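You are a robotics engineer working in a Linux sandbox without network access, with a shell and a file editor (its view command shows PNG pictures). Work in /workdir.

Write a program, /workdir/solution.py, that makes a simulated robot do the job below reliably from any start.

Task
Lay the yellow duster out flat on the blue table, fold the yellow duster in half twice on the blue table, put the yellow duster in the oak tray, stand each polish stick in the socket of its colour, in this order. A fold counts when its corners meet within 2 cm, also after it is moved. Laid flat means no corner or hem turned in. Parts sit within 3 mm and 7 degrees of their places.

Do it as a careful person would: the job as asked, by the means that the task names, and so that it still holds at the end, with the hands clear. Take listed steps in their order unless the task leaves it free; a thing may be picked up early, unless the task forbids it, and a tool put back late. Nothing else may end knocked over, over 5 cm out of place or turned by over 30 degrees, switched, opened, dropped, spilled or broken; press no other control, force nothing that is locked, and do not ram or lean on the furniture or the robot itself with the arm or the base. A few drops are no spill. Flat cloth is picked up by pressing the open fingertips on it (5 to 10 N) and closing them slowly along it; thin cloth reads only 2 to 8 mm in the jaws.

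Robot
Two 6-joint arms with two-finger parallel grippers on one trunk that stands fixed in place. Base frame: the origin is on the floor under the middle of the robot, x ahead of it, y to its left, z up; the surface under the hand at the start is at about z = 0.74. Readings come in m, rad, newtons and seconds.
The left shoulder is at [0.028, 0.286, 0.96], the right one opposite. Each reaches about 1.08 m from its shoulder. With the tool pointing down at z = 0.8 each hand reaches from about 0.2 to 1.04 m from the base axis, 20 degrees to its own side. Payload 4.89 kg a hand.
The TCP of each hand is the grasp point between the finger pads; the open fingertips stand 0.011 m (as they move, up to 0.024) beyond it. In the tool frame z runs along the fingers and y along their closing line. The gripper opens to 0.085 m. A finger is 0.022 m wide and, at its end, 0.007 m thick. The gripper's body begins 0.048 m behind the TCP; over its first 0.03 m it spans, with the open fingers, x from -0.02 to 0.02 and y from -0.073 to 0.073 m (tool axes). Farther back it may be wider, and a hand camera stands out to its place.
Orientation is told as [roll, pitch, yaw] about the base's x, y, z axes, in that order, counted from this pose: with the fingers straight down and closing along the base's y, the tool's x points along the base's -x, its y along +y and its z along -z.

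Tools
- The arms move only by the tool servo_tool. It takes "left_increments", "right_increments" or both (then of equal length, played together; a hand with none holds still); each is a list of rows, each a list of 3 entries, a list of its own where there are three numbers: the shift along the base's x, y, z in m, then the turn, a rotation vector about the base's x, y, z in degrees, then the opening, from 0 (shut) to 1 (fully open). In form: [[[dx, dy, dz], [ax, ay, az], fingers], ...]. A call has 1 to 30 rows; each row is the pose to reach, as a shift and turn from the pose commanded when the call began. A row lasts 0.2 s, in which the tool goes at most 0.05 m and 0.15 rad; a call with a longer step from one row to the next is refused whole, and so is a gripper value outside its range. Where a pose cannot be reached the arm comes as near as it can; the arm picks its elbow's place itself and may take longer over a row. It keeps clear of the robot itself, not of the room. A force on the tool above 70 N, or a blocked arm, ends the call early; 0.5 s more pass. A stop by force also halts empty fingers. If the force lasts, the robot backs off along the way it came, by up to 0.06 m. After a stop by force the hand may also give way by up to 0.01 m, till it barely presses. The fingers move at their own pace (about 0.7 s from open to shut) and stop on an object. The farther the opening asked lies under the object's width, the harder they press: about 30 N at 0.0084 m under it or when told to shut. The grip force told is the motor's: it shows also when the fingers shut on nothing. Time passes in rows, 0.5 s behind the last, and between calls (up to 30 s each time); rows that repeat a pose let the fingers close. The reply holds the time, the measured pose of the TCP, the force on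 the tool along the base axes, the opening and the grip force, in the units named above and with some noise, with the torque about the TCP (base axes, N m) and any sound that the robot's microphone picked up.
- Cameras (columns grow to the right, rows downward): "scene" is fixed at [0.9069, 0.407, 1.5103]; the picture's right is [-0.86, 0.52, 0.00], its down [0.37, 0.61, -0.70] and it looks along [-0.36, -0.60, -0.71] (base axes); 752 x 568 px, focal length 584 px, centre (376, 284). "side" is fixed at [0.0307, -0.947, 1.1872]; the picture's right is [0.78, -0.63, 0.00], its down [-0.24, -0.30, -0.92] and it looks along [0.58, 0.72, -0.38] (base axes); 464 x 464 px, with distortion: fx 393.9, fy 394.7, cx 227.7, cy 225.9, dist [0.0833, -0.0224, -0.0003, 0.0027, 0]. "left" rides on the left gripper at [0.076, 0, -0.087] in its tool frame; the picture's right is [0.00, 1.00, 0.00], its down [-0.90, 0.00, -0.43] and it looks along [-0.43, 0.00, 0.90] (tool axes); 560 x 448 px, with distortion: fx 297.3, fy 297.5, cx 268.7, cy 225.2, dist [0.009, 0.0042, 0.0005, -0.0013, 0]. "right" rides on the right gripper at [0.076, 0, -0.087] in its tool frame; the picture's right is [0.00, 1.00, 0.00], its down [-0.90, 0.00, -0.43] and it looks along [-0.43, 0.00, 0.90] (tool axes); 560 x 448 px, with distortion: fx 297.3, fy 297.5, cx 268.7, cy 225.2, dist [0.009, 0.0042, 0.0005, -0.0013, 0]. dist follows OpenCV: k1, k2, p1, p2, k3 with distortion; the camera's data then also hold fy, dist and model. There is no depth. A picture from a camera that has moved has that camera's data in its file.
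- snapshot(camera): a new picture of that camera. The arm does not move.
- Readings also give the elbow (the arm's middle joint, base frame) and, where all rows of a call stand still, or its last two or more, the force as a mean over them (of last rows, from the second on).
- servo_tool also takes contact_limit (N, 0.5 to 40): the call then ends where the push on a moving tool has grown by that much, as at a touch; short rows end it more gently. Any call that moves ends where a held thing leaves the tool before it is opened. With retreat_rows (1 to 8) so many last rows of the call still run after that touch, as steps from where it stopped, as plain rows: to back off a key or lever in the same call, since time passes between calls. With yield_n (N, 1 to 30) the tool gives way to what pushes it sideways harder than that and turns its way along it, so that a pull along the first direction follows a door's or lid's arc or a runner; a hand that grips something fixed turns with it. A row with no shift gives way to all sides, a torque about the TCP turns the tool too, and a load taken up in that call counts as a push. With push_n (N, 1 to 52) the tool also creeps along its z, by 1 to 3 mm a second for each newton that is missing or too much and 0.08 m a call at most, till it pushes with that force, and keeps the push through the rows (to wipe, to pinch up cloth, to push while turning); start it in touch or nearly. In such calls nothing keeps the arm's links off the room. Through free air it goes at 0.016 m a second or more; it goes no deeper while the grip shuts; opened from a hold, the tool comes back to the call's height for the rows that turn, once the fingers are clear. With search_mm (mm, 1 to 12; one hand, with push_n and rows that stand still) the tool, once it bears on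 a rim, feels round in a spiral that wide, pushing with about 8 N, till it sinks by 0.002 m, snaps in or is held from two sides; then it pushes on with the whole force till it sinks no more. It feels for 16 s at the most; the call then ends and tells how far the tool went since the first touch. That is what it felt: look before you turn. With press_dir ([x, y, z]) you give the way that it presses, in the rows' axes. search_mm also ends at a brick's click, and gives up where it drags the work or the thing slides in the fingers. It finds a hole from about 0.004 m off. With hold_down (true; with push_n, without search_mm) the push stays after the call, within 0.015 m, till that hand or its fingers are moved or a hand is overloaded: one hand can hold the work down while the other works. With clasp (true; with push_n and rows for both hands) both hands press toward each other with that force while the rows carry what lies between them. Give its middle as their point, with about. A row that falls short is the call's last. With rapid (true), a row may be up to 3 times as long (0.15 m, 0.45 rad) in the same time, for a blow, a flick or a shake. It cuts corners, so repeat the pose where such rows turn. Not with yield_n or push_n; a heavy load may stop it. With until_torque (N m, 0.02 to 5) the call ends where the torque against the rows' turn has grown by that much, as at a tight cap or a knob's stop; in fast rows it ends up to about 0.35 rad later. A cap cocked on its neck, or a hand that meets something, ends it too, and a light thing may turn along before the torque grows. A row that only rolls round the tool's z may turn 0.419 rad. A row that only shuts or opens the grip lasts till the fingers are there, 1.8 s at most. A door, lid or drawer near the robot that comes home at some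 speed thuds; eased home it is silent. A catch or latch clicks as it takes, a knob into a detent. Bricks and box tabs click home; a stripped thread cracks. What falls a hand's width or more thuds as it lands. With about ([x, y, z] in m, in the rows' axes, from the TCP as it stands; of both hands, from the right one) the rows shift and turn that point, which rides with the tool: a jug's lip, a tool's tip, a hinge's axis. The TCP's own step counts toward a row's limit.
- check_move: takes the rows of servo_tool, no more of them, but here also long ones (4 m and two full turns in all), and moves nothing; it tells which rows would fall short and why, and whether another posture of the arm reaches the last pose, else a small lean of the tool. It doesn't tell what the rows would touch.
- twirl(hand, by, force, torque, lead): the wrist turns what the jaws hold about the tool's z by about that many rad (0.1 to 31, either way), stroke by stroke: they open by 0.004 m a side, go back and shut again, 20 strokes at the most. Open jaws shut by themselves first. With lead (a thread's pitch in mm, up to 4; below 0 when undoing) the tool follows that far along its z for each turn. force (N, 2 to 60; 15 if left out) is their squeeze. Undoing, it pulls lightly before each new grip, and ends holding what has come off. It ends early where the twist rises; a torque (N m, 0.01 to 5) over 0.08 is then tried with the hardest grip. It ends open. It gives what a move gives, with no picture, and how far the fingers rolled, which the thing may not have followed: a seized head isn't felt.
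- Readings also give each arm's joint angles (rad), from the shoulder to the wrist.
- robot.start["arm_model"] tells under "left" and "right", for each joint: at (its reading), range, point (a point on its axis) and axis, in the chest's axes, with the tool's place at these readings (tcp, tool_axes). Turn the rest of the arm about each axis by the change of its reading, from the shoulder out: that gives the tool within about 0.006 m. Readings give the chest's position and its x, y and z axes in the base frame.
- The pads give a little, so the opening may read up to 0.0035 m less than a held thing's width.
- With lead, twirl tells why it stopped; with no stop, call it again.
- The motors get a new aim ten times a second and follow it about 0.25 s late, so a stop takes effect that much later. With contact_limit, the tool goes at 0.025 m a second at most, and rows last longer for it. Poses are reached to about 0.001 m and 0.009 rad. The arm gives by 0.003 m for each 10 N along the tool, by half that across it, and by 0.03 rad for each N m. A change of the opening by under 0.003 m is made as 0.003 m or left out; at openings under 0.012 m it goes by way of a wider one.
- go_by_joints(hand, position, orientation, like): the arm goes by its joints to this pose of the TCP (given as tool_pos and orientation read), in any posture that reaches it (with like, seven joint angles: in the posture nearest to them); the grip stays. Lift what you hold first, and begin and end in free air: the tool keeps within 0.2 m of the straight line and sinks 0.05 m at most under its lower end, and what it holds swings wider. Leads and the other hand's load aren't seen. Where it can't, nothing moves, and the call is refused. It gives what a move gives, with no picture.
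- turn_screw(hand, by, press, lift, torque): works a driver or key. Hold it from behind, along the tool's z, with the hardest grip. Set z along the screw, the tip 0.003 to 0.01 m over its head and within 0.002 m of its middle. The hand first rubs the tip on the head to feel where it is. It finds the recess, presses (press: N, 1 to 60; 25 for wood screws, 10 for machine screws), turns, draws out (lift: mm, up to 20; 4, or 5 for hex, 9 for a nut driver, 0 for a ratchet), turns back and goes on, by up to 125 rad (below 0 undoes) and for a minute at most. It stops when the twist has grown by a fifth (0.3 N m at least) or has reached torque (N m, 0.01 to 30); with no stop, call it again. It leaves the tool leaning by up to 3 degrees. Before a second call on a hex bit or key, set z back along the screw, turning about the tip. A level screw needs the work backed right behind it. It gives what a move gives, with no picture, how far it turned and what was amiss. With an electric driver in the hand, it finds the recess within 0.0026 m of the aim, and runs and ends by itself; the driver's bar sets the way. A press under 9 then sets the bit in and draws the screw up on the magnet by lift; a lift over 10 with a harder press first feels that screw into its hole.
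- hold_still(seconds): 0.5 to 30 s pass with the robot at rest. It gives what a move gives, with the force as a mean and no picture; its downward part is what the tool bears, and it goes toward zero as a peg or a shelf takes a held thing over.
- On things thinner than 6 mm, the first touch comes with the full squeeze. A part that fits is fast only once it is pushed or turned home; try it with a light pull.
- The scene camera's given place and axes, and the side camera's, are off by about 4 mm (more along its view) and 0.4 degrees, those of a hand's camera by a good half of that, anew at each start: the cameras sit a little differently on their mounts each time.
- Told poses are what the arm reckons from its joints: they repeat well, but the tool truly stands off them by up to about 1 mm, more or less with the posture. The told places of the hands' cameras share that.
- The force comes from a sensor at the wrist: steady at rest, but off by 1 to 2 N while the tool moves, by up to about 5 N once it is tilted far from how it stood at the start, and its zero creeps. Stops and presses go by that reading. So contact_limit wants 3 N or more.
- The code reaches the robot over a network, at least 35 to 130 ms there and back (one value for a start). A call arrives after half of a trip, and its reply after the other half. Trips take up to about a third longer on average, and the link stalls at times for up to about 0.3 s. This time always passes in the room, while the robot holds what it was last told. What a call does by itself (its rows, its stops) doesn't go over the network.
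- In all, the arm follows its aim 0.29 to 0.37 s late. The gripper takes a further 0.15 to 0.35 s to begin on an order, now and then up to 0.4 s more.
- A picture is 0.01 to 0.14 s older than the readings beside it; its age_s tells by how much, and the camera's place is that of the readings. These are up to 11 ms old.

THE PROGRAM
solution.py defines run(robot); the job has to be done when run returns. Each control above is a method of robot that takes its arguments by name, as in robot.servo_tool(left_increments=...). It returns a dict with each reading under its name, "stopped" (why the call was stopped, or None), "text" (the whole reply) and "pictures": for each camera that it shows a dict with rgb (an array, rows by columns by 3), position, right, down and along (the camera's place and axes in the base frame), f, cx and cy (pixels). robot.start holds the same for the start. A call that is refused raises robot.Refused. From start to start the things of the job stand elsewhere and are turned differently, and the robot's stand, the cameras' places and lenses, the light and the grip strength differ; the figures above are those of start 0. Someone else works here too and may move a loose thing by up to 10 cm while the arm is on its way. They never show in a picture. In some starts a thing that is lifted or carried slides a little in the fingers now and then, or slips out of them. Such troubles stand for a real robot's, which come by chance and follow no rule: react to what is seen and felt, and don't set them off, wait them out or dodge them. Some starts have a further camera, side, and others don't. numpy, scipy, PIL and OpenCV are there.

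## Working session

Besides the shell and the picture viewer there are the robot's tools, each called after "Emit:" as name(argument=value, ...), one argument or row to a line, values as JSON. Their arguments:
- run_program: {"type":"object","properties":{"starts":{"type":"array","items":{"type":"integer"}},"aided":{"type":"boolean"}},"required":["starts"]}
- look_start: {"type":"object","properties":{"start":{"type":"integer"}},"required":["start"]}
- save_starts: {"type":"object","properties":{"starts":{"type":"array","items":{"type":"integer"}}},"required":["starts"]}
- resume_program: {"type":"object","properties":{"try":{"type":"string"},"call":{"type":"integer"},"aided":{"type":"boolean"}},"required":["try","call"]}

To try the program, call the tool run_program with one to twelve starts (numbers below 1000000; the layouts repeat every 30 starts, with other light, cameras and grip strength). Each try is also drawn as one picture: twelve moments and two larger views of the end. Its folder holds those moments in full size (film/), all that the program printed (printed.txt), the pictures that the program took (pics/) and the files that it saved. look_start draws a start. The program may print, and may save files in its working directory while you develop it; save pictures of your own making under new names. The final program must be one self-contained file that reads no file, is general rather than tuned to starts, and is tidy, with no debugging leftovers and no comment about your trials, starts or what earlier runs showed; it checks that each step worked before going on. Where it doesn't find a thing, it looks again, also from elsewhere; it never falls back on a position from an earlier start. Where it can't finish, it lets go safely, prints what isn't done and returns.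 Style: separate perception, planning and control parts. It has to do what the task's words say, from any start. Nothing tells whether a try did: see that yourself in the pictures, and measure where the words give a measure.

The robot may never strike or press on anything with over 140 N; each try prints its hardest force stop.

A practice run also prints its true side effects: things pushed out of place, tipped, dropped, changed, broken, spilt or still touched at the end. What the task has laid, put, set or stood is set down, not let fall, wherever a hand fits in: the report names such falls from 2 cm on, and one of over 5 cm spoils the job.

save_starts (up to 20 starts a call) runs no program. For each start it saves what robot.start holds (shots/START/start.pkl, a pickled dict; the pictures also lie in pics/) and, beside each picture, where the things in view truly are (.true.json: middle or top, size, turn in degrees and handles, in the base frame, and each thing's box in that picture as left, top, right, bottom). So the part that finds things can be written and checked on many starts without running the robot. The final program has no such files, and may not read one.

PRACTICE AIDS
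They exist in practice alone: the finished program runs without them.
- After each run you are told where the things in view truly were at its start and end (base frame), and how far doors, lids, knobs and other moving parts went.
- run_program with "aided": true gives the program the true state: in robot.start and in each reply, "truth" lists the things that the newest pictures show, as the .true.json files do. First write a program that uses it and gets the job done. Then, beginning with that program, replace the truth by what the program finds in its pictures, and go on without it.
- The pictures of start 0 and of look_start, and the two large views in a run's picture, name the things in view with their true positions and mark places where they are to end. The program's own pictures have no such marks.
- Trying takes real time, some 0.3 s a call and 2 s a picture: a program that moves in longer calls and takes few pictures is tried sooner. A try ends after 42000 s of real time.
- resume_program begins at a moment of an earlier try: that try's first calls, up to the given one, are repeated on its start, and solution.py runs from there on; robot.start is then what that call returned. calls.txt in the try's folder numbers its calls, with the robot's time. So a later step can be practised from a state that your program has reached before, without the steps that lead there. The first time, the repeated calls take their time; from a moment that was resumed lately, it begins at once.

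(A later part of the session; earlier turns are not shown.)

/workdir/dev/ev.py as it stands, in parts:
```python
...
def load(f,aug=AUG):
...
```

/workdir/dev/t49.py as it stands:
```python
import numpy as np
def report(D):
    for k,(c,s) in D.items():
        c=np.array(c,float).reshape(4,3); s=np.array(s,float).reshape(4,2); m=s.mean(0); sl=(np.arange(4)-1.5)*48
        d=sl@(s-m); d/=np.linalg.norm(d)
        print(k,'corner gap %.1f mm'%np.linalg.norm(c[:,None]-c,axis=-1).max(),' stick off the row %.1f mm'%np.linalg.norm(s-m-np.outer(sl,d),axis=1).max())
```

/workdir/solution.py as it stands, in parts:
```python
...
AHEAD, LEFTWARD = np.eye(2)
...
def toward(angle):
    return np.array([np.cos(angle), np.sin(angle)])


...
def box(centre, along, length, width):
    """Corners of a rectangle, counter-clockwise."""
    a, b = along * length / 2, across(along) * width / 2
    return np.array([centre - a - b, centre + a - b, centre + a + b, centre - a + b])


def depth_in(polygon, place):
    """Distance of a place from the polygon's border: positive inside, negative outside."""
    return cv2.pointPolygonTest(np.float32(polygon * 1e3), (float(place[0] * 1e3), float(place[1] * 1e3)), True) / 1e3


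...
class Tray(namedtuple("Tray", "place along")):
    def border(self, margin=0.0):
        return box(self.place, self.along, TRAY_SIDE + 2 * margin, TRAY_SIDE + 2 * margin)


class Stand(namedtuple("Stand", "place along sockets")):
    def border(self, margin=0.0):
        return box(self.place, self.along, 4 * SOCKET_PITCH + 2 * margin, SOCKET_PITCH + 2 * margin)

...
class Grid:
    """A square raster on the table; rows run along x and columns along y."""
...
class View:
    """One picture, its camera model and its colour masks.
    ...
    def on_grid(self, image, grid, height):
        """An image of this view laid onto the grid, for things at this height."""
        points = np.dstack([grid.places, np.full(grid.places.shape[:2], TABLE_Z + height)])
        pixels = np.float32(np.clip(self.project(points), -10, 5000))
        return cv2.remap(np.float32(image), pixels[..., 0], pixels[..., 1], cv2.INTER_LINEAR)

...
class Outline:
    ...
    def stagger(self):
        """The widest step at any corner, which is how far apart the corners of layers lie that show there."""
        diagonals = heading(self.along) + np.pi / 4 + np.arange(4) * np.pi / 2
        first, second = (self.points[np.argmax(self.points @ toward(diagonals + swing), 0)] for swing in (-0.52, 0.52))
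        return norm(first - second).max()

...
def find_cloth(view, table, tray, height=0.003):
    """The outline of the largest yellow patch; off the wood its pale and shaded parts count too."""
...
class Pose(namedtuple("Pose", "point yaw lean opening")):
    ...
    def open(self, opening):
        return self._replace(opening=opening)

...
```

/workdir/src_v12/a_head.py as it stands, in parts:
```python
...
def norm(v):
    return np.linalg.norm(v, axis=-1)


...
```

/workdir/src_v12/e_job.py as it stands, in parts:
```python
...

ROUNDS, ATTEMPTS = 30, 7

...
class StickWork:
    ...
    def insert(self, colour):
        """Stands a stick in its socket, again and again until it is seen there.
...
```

Emit:
run_program(
  starts=[450,451,452,453,454,455,456,457,458,459,460,461],
)

```text
start 450: the program ran to its end; ended at 700 s after 323 calls; force stops 0; side effects: none; picture: runs/093_start450/film.png
truly, at the start (base frame, m): yellow duster middle [0.487, -0.053, 0.76], its own corners [[0.517, 0.044, 0.742], [0.574, -0.115, 0.741], [0.405, -0.068, 0.77], [0.454, 0.042, 0.741]], 35% lying open; blue table top [0.698, -0.255, 0.74], turned -90.0 degrees; duster tray top [0.517, -0.584, 0.745], turned -97.0 degrees; red polish stick middle [0.795, 0.106, 0.77], turned 141.0 degrees; white polish stick middle [0.885, -0.003, 0.77], turned 74.0 degrees; green polish stick middle [0.699, 0.087, 0.77], turned -125.0 degrees; blue polish stick middle [0.632, 0.179, 0.77], turned -30.0 degrees; polish stick stand middle [0.688, -0.545, 0.754], turned -90.0 degrees; oak tray middle [0.517, -0.584, 0.754], turned -97.0 degrees
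truly, at the end (base frame, m): yellow duster middle [0.518, -0.589, 0.749], its own corners [[0.464, -0.507, 0.746], [0.457, -0.513, 0.746], [0.464, -0.513, 0.75], [0.466, -0.506, 0.748]], 27% lying open; blue table top [0.698, -0.255, 0.74], turned -90.0 degrees; duster tray top [0.517, -0.584, 0.745], turned -97.0 degrees; red polish stick middle [0.689, -0.472, 0.778], turned 141.0 degrees; white polish stick middle [0.689, -0.521, 0.778], turned 78.0 degrees; green polish stick middle [0.688, -0.569, 0.778], turned -124.0 degrees; blue polish stick middle [0.688, -0.617, 0.778], turned -33.0 degrees; oak tray middle [0.517, -0.584, 0.754], turned -97.0 degrees; polish stick stand middle [0.688, -0.545, 0.754], turned -90.0 degrees
Done: the duster is folded and in the tray, and the sticks stand in their sockets.

start 451: the program ran to its end; ended at 565 s after 273 calls; force stops 0; side effects: none; picture: runs/093_start451/film.png
truly, at the start (base frame, m): yellow duster middle [0.486, 0.227, 0.758], its own corners [[0.535, 0.279, 0.741], [0.533, 0.14, 0.741], [0.447, 0.232, 0.782], [0.448, 0.306, 0.741]], 35% lying open; blue table top [0.648, -0.055, 0.74], turned -90.0 degrees; duster tray top [0.464, -0.326, 0.745], turned -95.0 degrees; red polish stick middle [0.619, 0.07, 0.77], turned -119.0 degrees; white polish stick middle [0.634, 0.364, 0.77], turned -109.0 degrees; green polish stick middle [0.709, 0.196, 0.77], turned -141.0 degrees; blue polish stick middle [0.727, 0.38, 0.77], turned 157.0 degrees; oak tray middle [0.464, -0.326, 0.754], turned -95.0 degrees; polish stick stand middle [0.638, -0.345, 0.754], turned -90.0 degrees
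truly, at the end (base frame, m): yellow duster middle [0.457, -0.325, 0.749], its own corners [[0.396, -0.252, 0.751], [0.398, -0.246, 0.749], [0.396, -0.247, 0.748], [0.399, -0.249, 0.746]], 27% lying open; blue table top [0.648, -0.055, 0.74], turned -90.0 degrees; duster tray top [0.464, -0.326, 0.745], turned -95.0 degrees; red polish stick middle [0.639, -0.273, 0.778], turned -119.0 degrees; white polish stick middle [0.638, -0.321, 0.778], turned -109.0 degrees; green polish stick middle [0.638, -0.369, 0.778], turned -143.0 degrees; blue polish stick middle [0.639, -0.417, 0.778], turned 157.0 degrees; oak tray middle [0.464, -0.326, 0.754], turned -95.0 degrees; polish stick stand middle [0.638, -0.345, 0.754], turned -90.0 degrees
Done: the duster is folded and in the tray, and the sticks stand in their sockets.

start 452: the program ran to its end; ended at 1666 s after 668 calls; force stops 0; side effects: none; picture: runs/093_start452/film.png
truly, at the start (base frame, m): yellow duster middle [0.718, 0.658, 0.768], its own corners [[0.714, 0.7, 0.741], [0.79, 0.6, 0.741], [0.66, 0.626, 0.78], [0.701, 0.708, 0.741]], 22% lying open; blue table top [0.848, 0.345, 0.74], turned -90.0 degrees; duster tray top [0.645, 0.072, 0.745], turned -81.0 degrees; red polish stick middle [0.971, 0.663, 0.77], turned -11.0 degrees; white polish stick middle [0.807, 0.353, 0.77], turned 119.0 degrees; green polish stick middle [0.878, 0.486, 0.77], turned -137.0 degrees; blue polish stick middle [0.759, 0.723, 0.77], turned 41.0 degrees; oak tray middle [0.645, 0.072, 0.754], turned -81.0 degrees; polish stick stand middle [0.838, 0.055, 0.754], turned -90.0 degrees
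truly, at the end (base frame, m): yellow duster middle [0.639, 0.07, 0.749], its own corners [[0.555, 0.119, 0.746], [0.559, 0.124, 0.749], [0.562, 0.13, 0.747], [0.56, 0.128, 0.747]], 27% lying open; blue table top [0.848, 0.345, 0.74], turned -90.0 degrees; duster tray top [0.645, 0.072, 0.745], turned -81.0 degrees; red polish stick middle [0.838, 0.127, 0.778], turned -11.0 degrees; white polish stick middle [0.838, 0.078, 0.778], turned 119.0 degrees; green polish stick middle [0.838, 0.031, 0.778], turned -138.0 degrees; blue polish stick middle [0.838, -0.017, 0.778], turned 42.0 degrees
The duster did not come out truly folded.
Done: the duster is folded and in the tray, and the sticks stand in their sockets.

start 453: the program ran to its end; ended at 574 s after 265 calls; force stops 0; side effects: none; picture: runs/093_start453/film.png
truly, at the start (base frame, m): yellow duster middle [0.432, 0.181, 0.759], its own corners [[0.487, 0.233, 0.741], [0.461, 0.085, 0.741], [0.419, 0.15, 0.766], [0.421, 0.258, 0.751]], 30% lying open; blue table top [0.648, -0.055, 0.74], turned -90.0 degrees; duster tray top [0.452, -0.393, 0.745], turned -81.0 degrees; red polish stick middle [0.74, 0.219, 0.77], turned -138.0 degrees; white polish stick middle [0.717, 0.046, 0.77], turned 5.0 degrees; green polish stick middle [0.536, 0.004, 0.77], turned 135.0 degrees; blue polish stick middle [0.681, 0.404, 0.77], turned 15.0 degrees; polish stick stand middle [0.638, -0.345, 0.754], turned -90.0 degrees; oak tray middle [0.452, -0.393, 0.754], turned -81.0 degrees
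truly, at the end (base frame, m): yellow duster middle [0.445, -0.395, 0.749], its own corners [[0.361, -0.344, 0.746], [0.366, -0.342, 0.751], [0.369, -0.338, 0.749], [0.368, -0.337, 0.747]], 27% lying open; blue table top [0.648, -0.055, 0.74], turned -90.0 degrees; duster tray top [0.452, -0.393, 0.745], turned -81.0 degrees; red polish stick middle [0.638, -0.274, 0.778], turned -138.0 degrees; white polish stick middle [0.638, -0.321, 0.778], turned 5.0 degrees; green polish stick middle [0.638, -0.369, 0.778], turned 136.0 degrees; blue polish stick middle [0.638, -0.418, 0.778], turned 14.0 degrees; oak tray middle [0.452, -0.393, 0.754], turned -81.0 degrees; polish stick stand middle [0.638, -0.345, 0.754], turned -90.0 degrees
Done: the duster is folded and in the tray, and the sticks stand in their sockets.

start 454: the program ran to its end; ended at 571 s after 272 calls; force stops 0; side effects: none; picture: runs/093_start454/film.png
truly, at the start (base frame, m): yellow duster middle [0.487, 0.126, 0.759], its own corners [[0.518, 0.198, 0.741], [0.55, 0.06, 0.741], [0.439, 0.122, 0.789], [0.442, 0.207, 0.741]], 31% lying open; blue table top [0.698, -0.155, 0.74], turned -90.0 degrees; duster tray top [0.5, -0.491, 0.745], turned -81.0 degrees; red polish stick middle [0.719, -0.041, 0.77], turned -43.0 degrees; white polish stick middle [0.745, 0.277, 0.77], turned -23.0 degrees; green polish stick middle [0.696, 0.098, 0.77], turned -79.0 degrees; blue polish stick middle [0.638, 0.259, 0.77], turned 176.0 degrees; polish stick stand middle [0.688, -0.445, 0.754], turned -90.0 degrees; oak tray middle [0.5, -0.491, 0.754], turned -81.0 degrees
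truly, at the end (base frame, m): yellow duster middle [0.5, -0.491, 0.749], its own corners [[0.423, -0.429, 0.752], [0.43, -0.422, 0.749], [0.429, -0.425, 0.748], [0.429, -0.429, 0.746]], 27% lying open; blue table top [0.698, -0.155, 0.74], turned -90.0 degrees; duster tray top [0.5, -0.491, 0.745], turned -81.0 degrees; red polish stick middle [0.688, -0.373, 0.778], turned -43.0 degrees; white polish stick middle [0.688, -0.421, 0.778], turned -23.0 degrees; green polish stick middle [0.689, -0.468, 0.778], turned -79.0 degrees; blue polish stick middle [0.689, -0.517, 0.778], turned 175.0 degrees; oak tray middle [0.5, -0.491, 0.754], turned -81.0 degrees; polish stick stand middle [0.688, -0.445, 0.754], turned -90.0 degrees
Done: the duster is folded and in the tray, and the sticks stand in their sockets.

start 455: the program ran to its end; ended at 2058 s after 820 calls; force stops 0; side effects: none; picture: runs/093_start455/film.png
truly, at the start (base frame, m): yellow duster middle [0.537, 0.13, 0.758], its own corners [[0.579, 0.188, 0.741], [0.606, 0.058, 0.741], [0.482, 0.131, 0.776], [0.515, 0.191, 0.741]], 34% lying open; blue table top [0.748, -0.155, 0.74], turned -90.0 degrees; duster tray top [0.555, -0.433, 0.745], turned -83.0 degrees; red polish stick middle [0.665, -0.054, 0.77], turned -151.0 degrees; white polish stick middle [0.772, 0.211, 0.77], turned 158.0 degrees; green polish stick middle [0.854, 0.129, 0.77], turned -165.0 degrees; blue polish stick middle [0.743, 0.005, 0.77], turned -5.0 degrees; oak tray middle [0.555, -0.433, 0.754], turned -83.0 degrees; polish stick stand middle [0.738, -0.445, 0.754], turned -90.0 degrees
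truly, at the end (base frame, m): yellow duster middle [0.55, -0.436, 0.749], its own corners [[0.475, -0.375, 0.755], [0.475, -0.374, 0.746], [0.475, -0.372, 0.748], [0.478, -0.37, 0.752]], 27% lying open; blue table top [0.748, -0.155, 0.74], turned -90.0 degrees; duster tray top [0.555, -0.433, 0.745], turned -83.0 degrees; red polish stick middle [0.738, -0.372, 0.778], turned -149.0 degrees; white polish stick middle [0.739, -0.421, 0.778], turned 158.0 degrees; green polish stick middle [0.739, -0.469, 0.778], turned -166.0 degrees; blue polish stick middle [0.738, -0.516, 0.778], turned -6.0 degrees; oak tray middle [0.555, -0.433, 0.754], turned -83.0 degrees
The duster slipped out of a hand.
The duster did not come out truly folded.
The duster did not come out truly folded.
The duster did not come out truly folded.
Done: the duster is folded and in the tray, and the sticks stand in their sockets.

start 456: the program ran to its end; ended at 1437 s after 595 calls; force stops 0; side effects: none; picture: runs/093_start456/film.png
truly, at the start (base frame, m): yellow duster middle [0.568, 0.043, 0.756], its own corners [[0.621, 0.098, 0.741], [0.632, -0.036, 0.741], [0.514, 0.046, 0.778], [0.523, 0.112, 0.741]], 36% lying open; blue table top [0.748, -0.255, 0.74], turned -90.0 degrees; duster tray top [0.546, -0.589, 0.745], turned -83.0 degrees; red polish stick middle [0.815, 0.075, 0.77], turned 67.0 degrees; white polish stick middle [0.733, -0.11, 0.77], turned 145.0 degrees; green polish stick middle [0.815, 0.161, 0.77], turned -101.0 degrees; blue polish stick middle [0.854, -0.148, 0.77], turned -138.0 degrees; oak tray middle [0.546, -0.589, 0.754], turned -83.0 degrees; polish stick stand middle [0.738, -0.545, 0.754], turned -90.0 degrees
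truly, at the end (base frame, m): yellow duster middle [0.541, -0.59, 0.75], its own corners [[0.466, -0.526, 0.753], [0.468, -0.531, 0.754], [0.458, -0.536, 0.746], [0.469, -0.528, 0.751]], 27% lying open; blue table top [0.748, -0.255, 0.74], turned -90.0 degrees; duster tray top [0.546, -0.589, 0.745], turned -83.0 degrees; red polish stick middle [0.738, -0.472, 0.778], turned 65.0 degrees; white polish stick middle [0.738, -0.52, 0.778], turned 145.0 degrees; green polish stick middle [0.738, -0.569, 0.778], turned -102.0 degrees; blue polish stick middle [0.738, -0.616, 0.778], turned -140.0 degrees; oak tray middle [0.546, -0.589, 0.754], turned -83.0 degrees
The duster did not come out truly folded.
The duster did not come out truly folded.
The duster slipped out of a hand.
Done: the duster is folded and in the tray, and the sticks stand in their sockets.

start 457: the program ran to its end; ended at 564 s after 289 calls; force stops 0; side effects: none; picture: runs/093_start457/film.png
truly, at the start (base frame, m): yellow duster middle [0.457, -0.038, 0.758], its own corners [[0.504, 0.024, 0.741], [0.554, -0.111, 0.741], [0.399, -0.036, 0.769], [0.425, 0.025, 0.741]], 37% lying open; blue table top [0.698, -0.255, 0.74], turned -90.0 degrees; duster tray top [0.494, -0.584, 0.745], turned -91.0 degrees; red polish stick middle [0.799, 0.126, 0.77], turned -10.0 degrees; white polish stick middle [0.709, 0.073, 0.77], turned 19.0 degrees; green polish stick middle [0.603, -0.162, 0.77], turned -111.0 degrees; blue polish stick middle [0.788, -0.124, 0.77], turned -132.0 degrees; polish stick stand middle [0.688, -0.545, 0.754], turned -90.0 degrees; oak tray middle [0.494, -0.584, 0.754], turned -91.0 degrees
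truly, at the end (base frame, m): yellow duster middle [0.493, -0.588, 0.749], its own corners [[0.429, -0.513, 0.746], [0.427, -0.52, 0.746], [0.425, -0.518, 0.752], [0.431, -0.513, 0.748]], 28% lying open; blue table top [0.698, -0.255, 0.74], turned -90.0 degrees; duster tray top [0.494, -0.584, 0.745], turned -91.0 degrees; red polish stick middle [0.688, -0.473, 0.778], turned -11.0 degrees; white polish stick middle [0.688, -0.521, 0.778], turned 19.0 degrees; green polish stick middle [0.689, -0.569, 0.778], turned -111.0 degrees; blue polish stick middle [0.688, -0.617, 0.778], turned -131.0 degrees; oak tray middle [0.494, -0.584, 0.754], turned -91.0 degrees; polish stick stand middle [0.688, -0.545, 0.754], turned -90.0 degrees
truly, parts that move: door turns from 0 (shut) to 100 (open) degrees: 0 at the start, 0 to 0 on the way, 0 at the end; door lever turns from 0 (shut) to 40 (open) degrees: -0 at the start, -0 to -0 on the way, -0 at the end
Done: the duster is folded and in the tray, and the sticks stand in their sockets.

start 458: the program ran to its end; ended at 680 s after 307 calls; force stops 0; side effects: none; picture: runs/093_start458/film.png
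truly, at the start (base frame, m): yellow duster middle [0.553, 0.042, 0.758], its own corners [[0.574, 0.115, 0.741], [0.627, -0.013, 0.741], [0.491, 0.038, 0.755], [0.489, 0.105, 0.741]], 33% lying open; blue table top [0.698, -0.205, 0.74], turned -90.0 degrees; duster tray top [0.501, -0.458, 0.745], turned -93.0 degrees; red polish stick middle [0.786, 0.289, 0.77], turned -77.0 degrees; white polish stick middle [0.661, 0.022, 0.77], turned -160.0 degrees; green polish stick middle [0.81, 0.171, 0.77], turned -92.0 degrees; blue polish stick middle [0.704, 0.213, 0.77], turned 83.0 degrees; polish stick stand middle [0.688, -0.495, 0.754], turned -90.0 degrees; oak tray middle [0.501, -0.458, 0.754], turned -93.0 degrees
truly, at the end (base frame, m): yellow duster middle [0.498, -0.461, 0.749], its own corners [[0.432, -0.389, 0.752], [0.436, -0.385, 0.749], [0.439, -0.386, 0.748], [0.432, -0.391, 0.746]], 27% lying open; blue table top [0.698, -0.205, 0.74], turned -90.0 degrees; duster tray top [0.501, -0.458, 0.745], turned -93.0 degrees; red polish stick middle [0.689, -0.424, 0.778], turned -78.0 degrees; white polish stick middle [0.688, -0.471, 0.778], turned -160.0 degrees; green polish stick middle [0.689, -0.52, 0.778], turned -92.0 degrees; blue polish stick middle [0.688, -0.568, 0.778], turned 80.0 degrees; oak tray middle [0.501, -0.458, 0.754], turned -93.0 degrees; polish stick stand middle [0.688, -0.495, 0.754], turned -90.0 degrees
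truly, parts that move: door lever turns from 0 (shut) to 40 (open) degrees: -0 at the start, -0 to -0 on the way, -0 at the end
Done: the duster is folded and in the tray, and the sticks stand in their sockets.

start 459: the program ran to its end; ended at 649 s after 302 calls; force stops 0; side effects: none; picture: runs/093_start459/film.png
truly, at the start (base frame, m): yellow duster middle [0.514, 0.476, 0.758], its own corners [[0.536, 0.554, 0.754], [0.572, 0.415, 0.741], [0.406, 0.351, 0.741], [0.458, 0.565, 0.741]], 41% lying open; blue table top [0.698, 0.195, 0.74], turned -90.0 degrees; duster tray top [0.509, -0.141, 0.745], turned -100.0 degrees; red polish stick middle [0.852, 0.6, 0.77], turned 2.0 degrees; white polish stick middle [0.744, 0.233, 0.77], turned -39.0 degrees; green polish stick middle [0.81, 0.359, 0.77], turned -38.0 degrees; blue polish stick middle [0.791, 0.465, 0.77], turned -89.0 degrees; oak tray middle [0.509, -0.141, 0.754], turned -100.0 degrees; polish stick stand middle [0.688, -0.095, 0.754], turned -90.0 degrees
truly, at the end (base frame, m): yellow duster middle [0.505, -0.142, 0.749], its own corners [[0.448, -0.062, 0.748], [0.452, -0.065, 0.746], [0.45, -0.064, 0.751], [0.448, -0.059, 0.749]], 27% lying open; blue table top [0.698, 0.195, 0.74], turned -90.0 degrees; duster tray top [0.509, -0.141, 0.745], turned -100.0 degrees; red polish stick middle [0.688, -0.024, 0.778], turned 3.0 degrees; white polish stick middle [0.688, -0.072, 0.778], turned -39.0 degrees; green polish stick middle [0.688, -0.12, 0.778], turned -38.0 degrees; blue polish stick middle [0.688, -0.168, 0.778], turned -90.0 degrees; lantern plinth middle [0.618, -0.59, 0.808], turned -90.0 degrees
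Done: the duster is folded and in the tray, and the sticks stand in their sockets.

start 460: the program ran to its end; ended at 1568 s after 642 calls; force stops 0; side effects: none; picture: runs/093_start460/film.png
truly, at the start (base frame, m): yellow duster middle [0.633, 0.203, 0.764], its own corners [[0.65, 0.272, 0.741], [0.691, 0.135, 0.741], [0.575, 0.206, 0.778], [0.588, 0.288, 0.744]], 26% lying open; blue table top [0.848, -0.055, 0.74], turned -90.0 degrees; duster tray top [0.653, -0.296, 0.745], turned -81.0 degrees; red polish stick middle [0.805, 0.351, 0.77], turned -160.0 degrees; white polish stick middle [1.008, 0.147, 0.77], turned 67.0 degrees; green polish stick middle [0.831, 0.082, 0.77], turned 168.0 degrees; blue polish stick middle [0.842, 0.143, 0.77], turned -59.0 degrees; oak tray middle [0.653, -0.296, 0.754], turned -81.0 degrees; polish stick stand middle [0.838, -0.345, 0.754], turned -90.0 degrees
truly, at the end (base frame, m): yellow duster middle [0.651, -0.296, 0.749], its own corners [[0.593, -0.375, 0.751], [0.588, -0.372, 0.751], [0.588, -0.37, 0.749], [0.589, -0.363, 0.747]], 27% lying open; blue table top [0.848, -0.055, 0.74], turned -90.0 degrees; duster tray top [0.653, -0.296, 0.745], turned -81.0 degrees; red polish stick middle [0.838, -0.273, 0.778], turned -160.0 degrees; white polish stick middle [0.837, -0.32, 0.778], turned 62.0 degrees; green polish stick middle [0.838, -0.369, 0.778], turned 168.0 degrees; blue polish stick middle [0.838, -0.417, 0.778], turned -56.0 degrees
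A stick slipped out of the fingers; it is looked for and taken again.
The duster did not come out truly folded.
The duster did not come out truly folded.
A stick slipped out of the fingers; it is looked for and taken again.
Done: the duster is folded and in the tray, and the sticks stand in their sockets.

start 461: the program ran to its end; ended at 624 s after 300 calls; force stops 0; side effects: none; picture: runs/093_start461/film.png
truly, at the start (base frame, m): yellow duster middle [0.544, 0.212, 0.758], its own corners [[0.595, 0.286, 0.741], [0.6, 0.121, 0.741], [0.495, 0.213, 0.758], [0.495, 0.284, 0.741]], 33% lying open; blue table top [0.748, -0.105, 0.74], turned -90.0 degrees; duster tray top [0.555, -0.443, 0.745], turned -73.0 degrees; red polish stick middle [0.86, 0.02, 0.77], turned 94.0 degrees; white polish stick middle [0.809, 0.068, 0.77], turned -47.0 degrees; green polish stick middle [0.734, 0.153, 0.77], turned 41.0 degrees; blue polish stick middle [0.891, 0.157, 0.77], turned 19.0 degrees; polish stick stand middle [0.738, -0.395, 0.754], turned -90.0 degrees; oak tray middle [0.555, -0.443, 0.754], turned -73.0 degrees
truly, at the end (base frame, m): yellow duster middle [0.552, -0.447, 0.749], its own corners [[0.467, -0.4, 0.752], [0.467, -0.394, 0.749], [0.469, -0.395, 0.748], [0.471, -0.398, 0.746]], 27% lying open; blue table top [0.748, -0.105, 0.74], turned -90.0 degrees; duster tray top [0.555, -0.443, 0.745], turned -73.0 degrees; red polish stick middle [0.738, -0.322, 0.778], turned 93.0 degrees; white polish stick middle [0.738, -0.371, 0.778], turned -48.0 degrees; green polish stick middle [0.738, -0.42, 0.778], turned 41.0 degrees; blue polish stick middle [0.737, -0.467, 0.778], turned 19.0 degrees; oak tray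 middle [0.555, -0.443, 0.754], turned -73.0 degrees
Done: the duster is folded and in the tray, and the sticks stand in their sockets.
```

```bash
cd /workdir && python3 - <<'E'
import sys; sys.path.insert(0,'dev')
from t49 import *
report({450:([464,-507,746,457,-513,746,464,-513,750,466,-506,748],[689,-472,689,-521,688,-569,688,-617]),
451:([396,-252,751,398,-246,749,396,-247,748,399,-249,746],[639,-273,638,-321,638,-369,639,-417]),
452:([555,119,746,559,124,749,562,130,747,560,128,747],[838,127,838,78,838,31,838,-17]),
453:([361,-344,746,366,-342,751,369,-338,749,368,-337,747],[638,-274,638,-321,638,-369,638,-418]),
454:([423,-429,752,430,-422,749,429,-425,748,429,-429,746],[688,-373,688,-421,689,-468,689,-517]),
455:([475,-375,755,475,-374,746,475,-372,748,478,-370,752],[738,-372,739,-421,739,-469,738,-516]),
456:([466,-526,753,468,-531,754,458,-536,746,469,-528,751],[738,-472,738,-520,738,-569,738,-616]),
457:([429,-513,746,427,-520,746,425,-518,752,431,-513,748],[688,-473,688,-521,689,-569,688,-617]),
458:([432,-389,752,436,-385,749,439,-386,748,432,-391,746],[689,-424,688,-471,689,-520,688,-568]),
459:([448,-62,748,452,-65,746,450,-64,751,448,-59,749],[688,-24,688,-72,688,-120,688,-168]),
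460:([593,-375,751,588,-372,751,588,-370,749,589,-363,747],[838,-273,837,-320,838,-369,838,-417]),
461:([467,-400,752,467,-394,749,469,-395,748,471,-398,746],[738,-322,738,-371,738,-420,737,-467])})
E
python3 dev/t50.py 093
```

```text
450 corner gap 11.6 mm  stick off the row 0.8 mm
451 corner gap 6.6 mm  stick off the row 0.5 mm
452 corner gap 13.1 mm  stick off the row 0.8 mm
453 corner gap 10.4 mm  stick off the row 0.5 mm
454 corner gap 10.3 mm  stick off the row 0.8 mm
455 corner gap 9.1 mm  stick off the row 0.7 mm
456 corner gap 14.6 mm  stick off the row 0.8 mm
457 corner gap 8.8 mm  stick off the row 0.7 mm
458 corner gap 8.8 mm  stick off the row 1.0 mm
459 corner gap 7.8 mm  stick off the row 0.0 mm
460 corner gap 13.3 mm  stick off the row 1.0 mm
461 corner gap 7.5 mm  stick off the row 1.1 mm
```

View /workdir/v/stages_093.jpg

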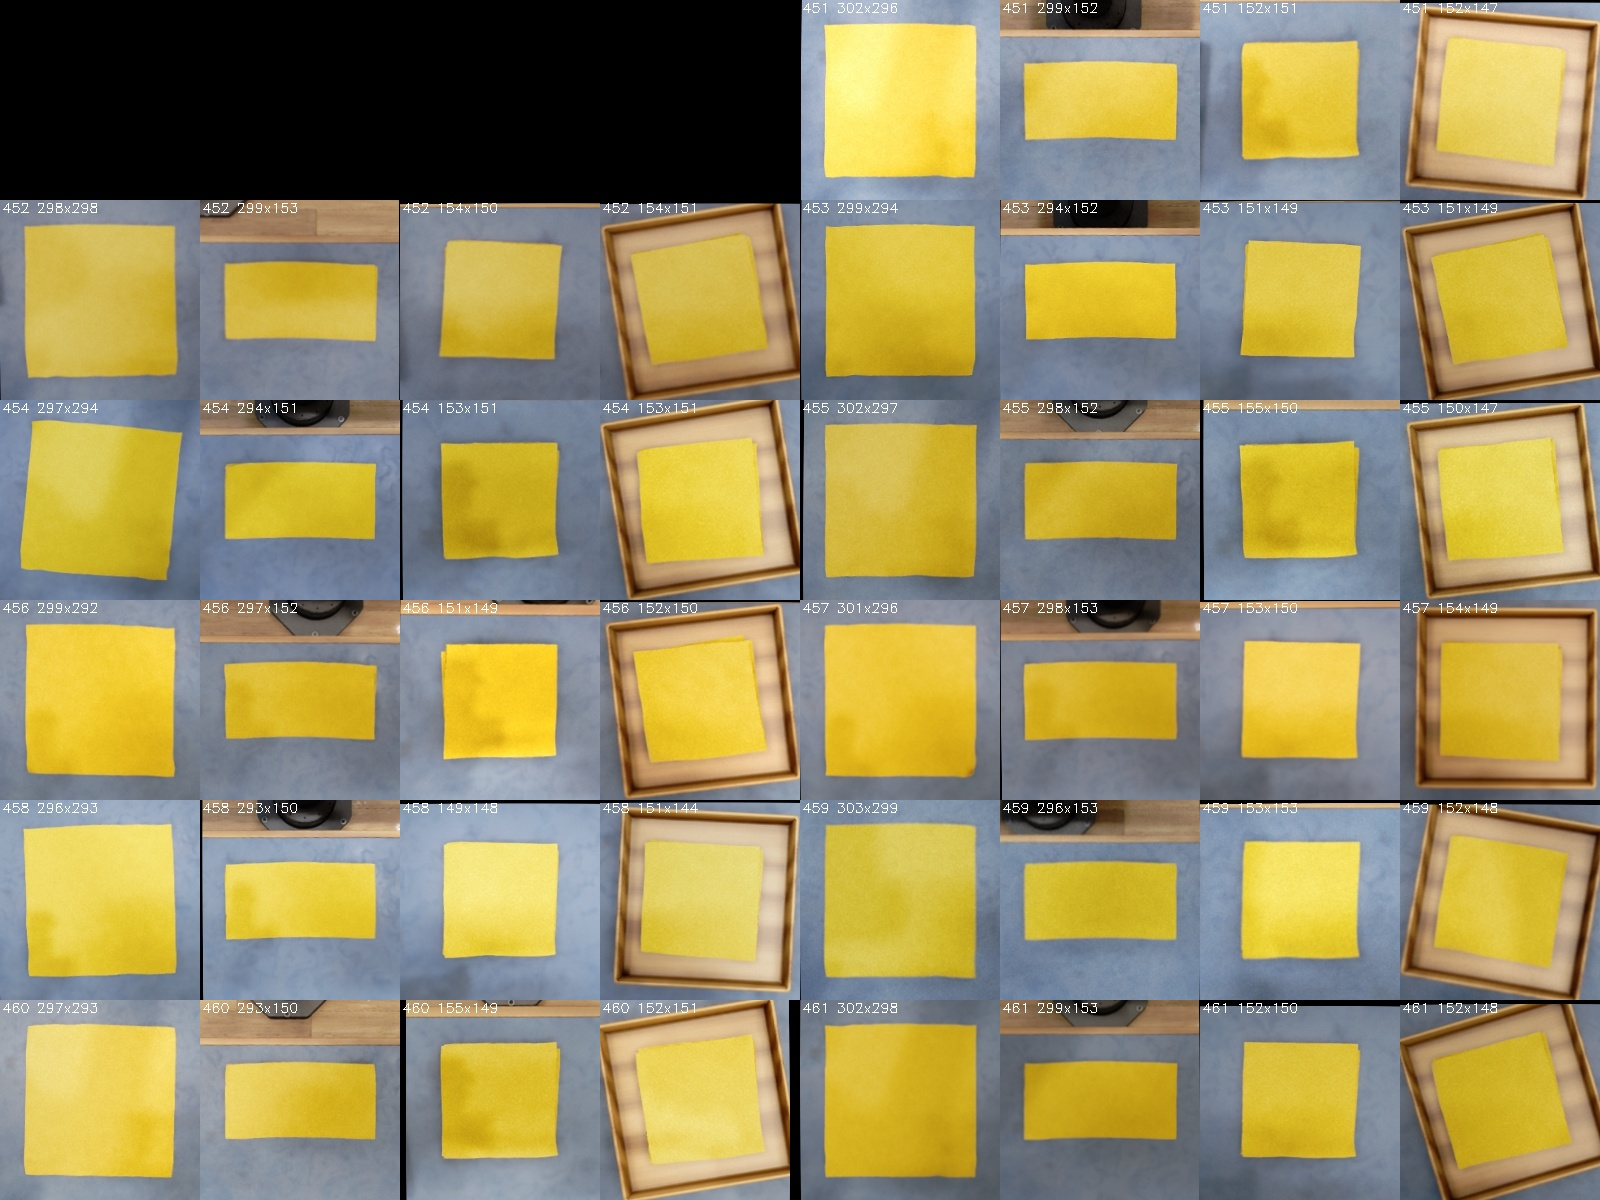

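```bash
cd /workdir && python3 - <<'E'
import sys,glob,json,cv2,numpy as np
exec(open('solution.py').read())
table=box(np.array([.704,-.255]),AHEAD,.668,1.21); tray=Tray(np.array([.517,-.584]),toward(np.radians(-7))); ims=[]
for f in sorted(glob.glob('runs/093_start450/pics/*t.png')):
    p=json.load(open(f[:-3]+'json'))
    if p['position'][2]<1.04: continue
    p['rgb']=cv2.imread(f)[...,::-1].copy(); v=View(p,fingers=True); o=find_cloth(v,table,tray,.006)
    if o and depth_in(tray.border(),o.place)>0: o=find_cloth(v,table,tray,.011)
    if o and o.whole:
        g=Grid(o.place,.19,.0016); im=np.uint8(v.on_grid(p['rgb'],g,.005))[...,::-1].copy(); ims.append((im,f[-13:],round(o.length*1e3),round(o.width*1e3),round(o.area/o.length/o.width,4),round(o.stagger()*1e3,1)))
for i in ims[-7:]: print(*i[1:])
cv2.imwrite('v/a.jpg',np.hstack([i[0] for i in ims[-7:]]))
E
```

```text
214_right.png 293 290 0.9715 9.5
228_right.png 290 149 0.9546 7.6
230_right.png 291 149 0.9605 5.6
249_right.png 149 146 0.9584 7.7
257_right.png 147 146 0.96 5.7
264_right.png 228 82 0.7374 33.8
271_right.png 149 147 0.9385 19.3
```

View /workdir/v/a.jpg

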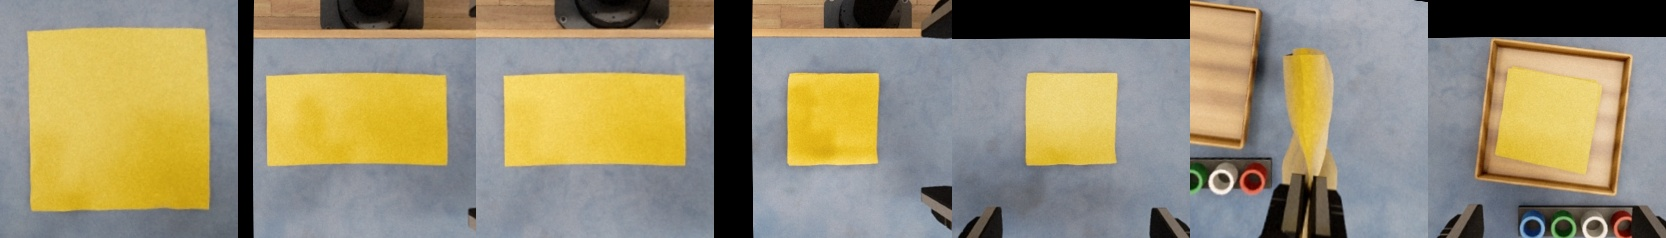

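```bash
cd /workdir && python3 - <<'E'
import glob,json,cv2,numpy as np
last=None; fs=sorted(glob.glob('runs/092_start422/p[0-9]*.json')); prev=None
for f in fs:
    t=next((t for t in json.load(open(f))['truth'] or [] if t['name']=='yellow duster'),None)
    if t:
        c=np.array(t['centre'])
        if last is not None and np.linalg.norm(c-last)>.02:
            print(prev,last,f,c); cv2.imwrite('v/a.jpg',np.hstack([cv2.imread(x[:-4]+'png') for x in (prev,f)]))
        last,prev=c,f
E
grep -n "blue\|grasp\|set down" runs/092_start422/log.txt | head -8 | cut -c1-200
```

```text
runs/092_start422/p010_left.json [0.718 0.658 0.768] runs/092_start422/p011_left.json [0.751 0.75  0.757]
1:[ 24.7|  22|15] stick blue [[0.754, 0.723], None, 0.961] [[0.76, 0.722, 0.77], 0]
3:[ 31.0|  28|19] stick blue [[0.754, 0.723], None, 0.96] [[0.76, 0.722, 0.77], 0]
4:[ 31.0|  28|19] shift blue left [[0.754, 0.723, 0.773], -0.785, [-0.0, -0.0], 0.046] [0.8, 0.825] 0.046
5:[ 44.4|  62|22] grasp left 0.026 30.9
6:[ 49.5|  80|24] set down [0.313, -0.35, 1.401]
7:[ 54.5|  89|28] stick blue [[0.811, 0.826], None, 0.969] [[0.804, 0.825, 0.771], 5]
10:[ 65.1|  96|33] grasp left 0.026 31.2
11:[ 68.8| 100|35] set down [0.186, 0.14, -0.378]
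```

View /workdir/v/a.jpg

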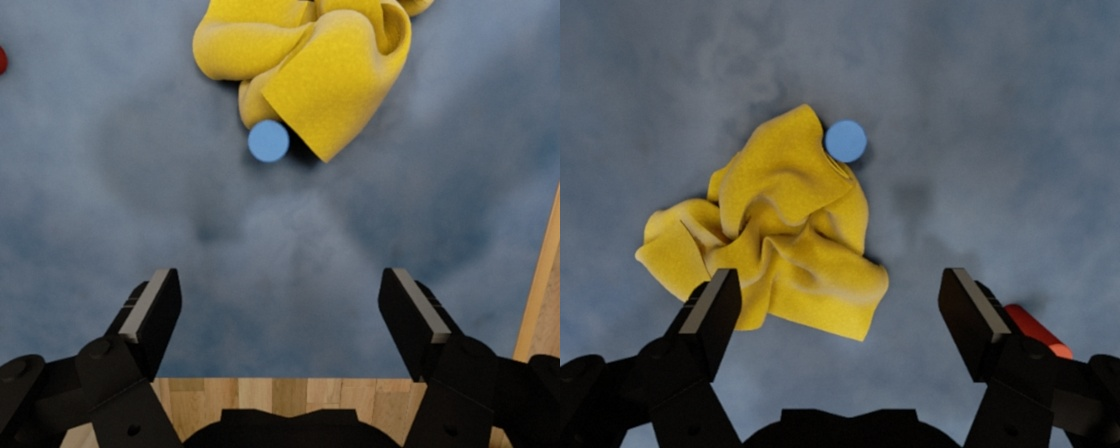

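```bash
cd /workdir && sed -i 's/^ROUNDS, ATTEMPTS = 30, 7$/ROUNDS, ATTEMPTS = 30, 10/' src/e_job.py && python3 dev/build.py final && diff solution.py solution_v12.py; cp solution.py solution_v13.py
```

```text
2043 lines
1479c1479
< ROUNDS, ATTEMPTS = 30, 10
---
> ROUNDS, ATTEMPTS = 30, 7
```

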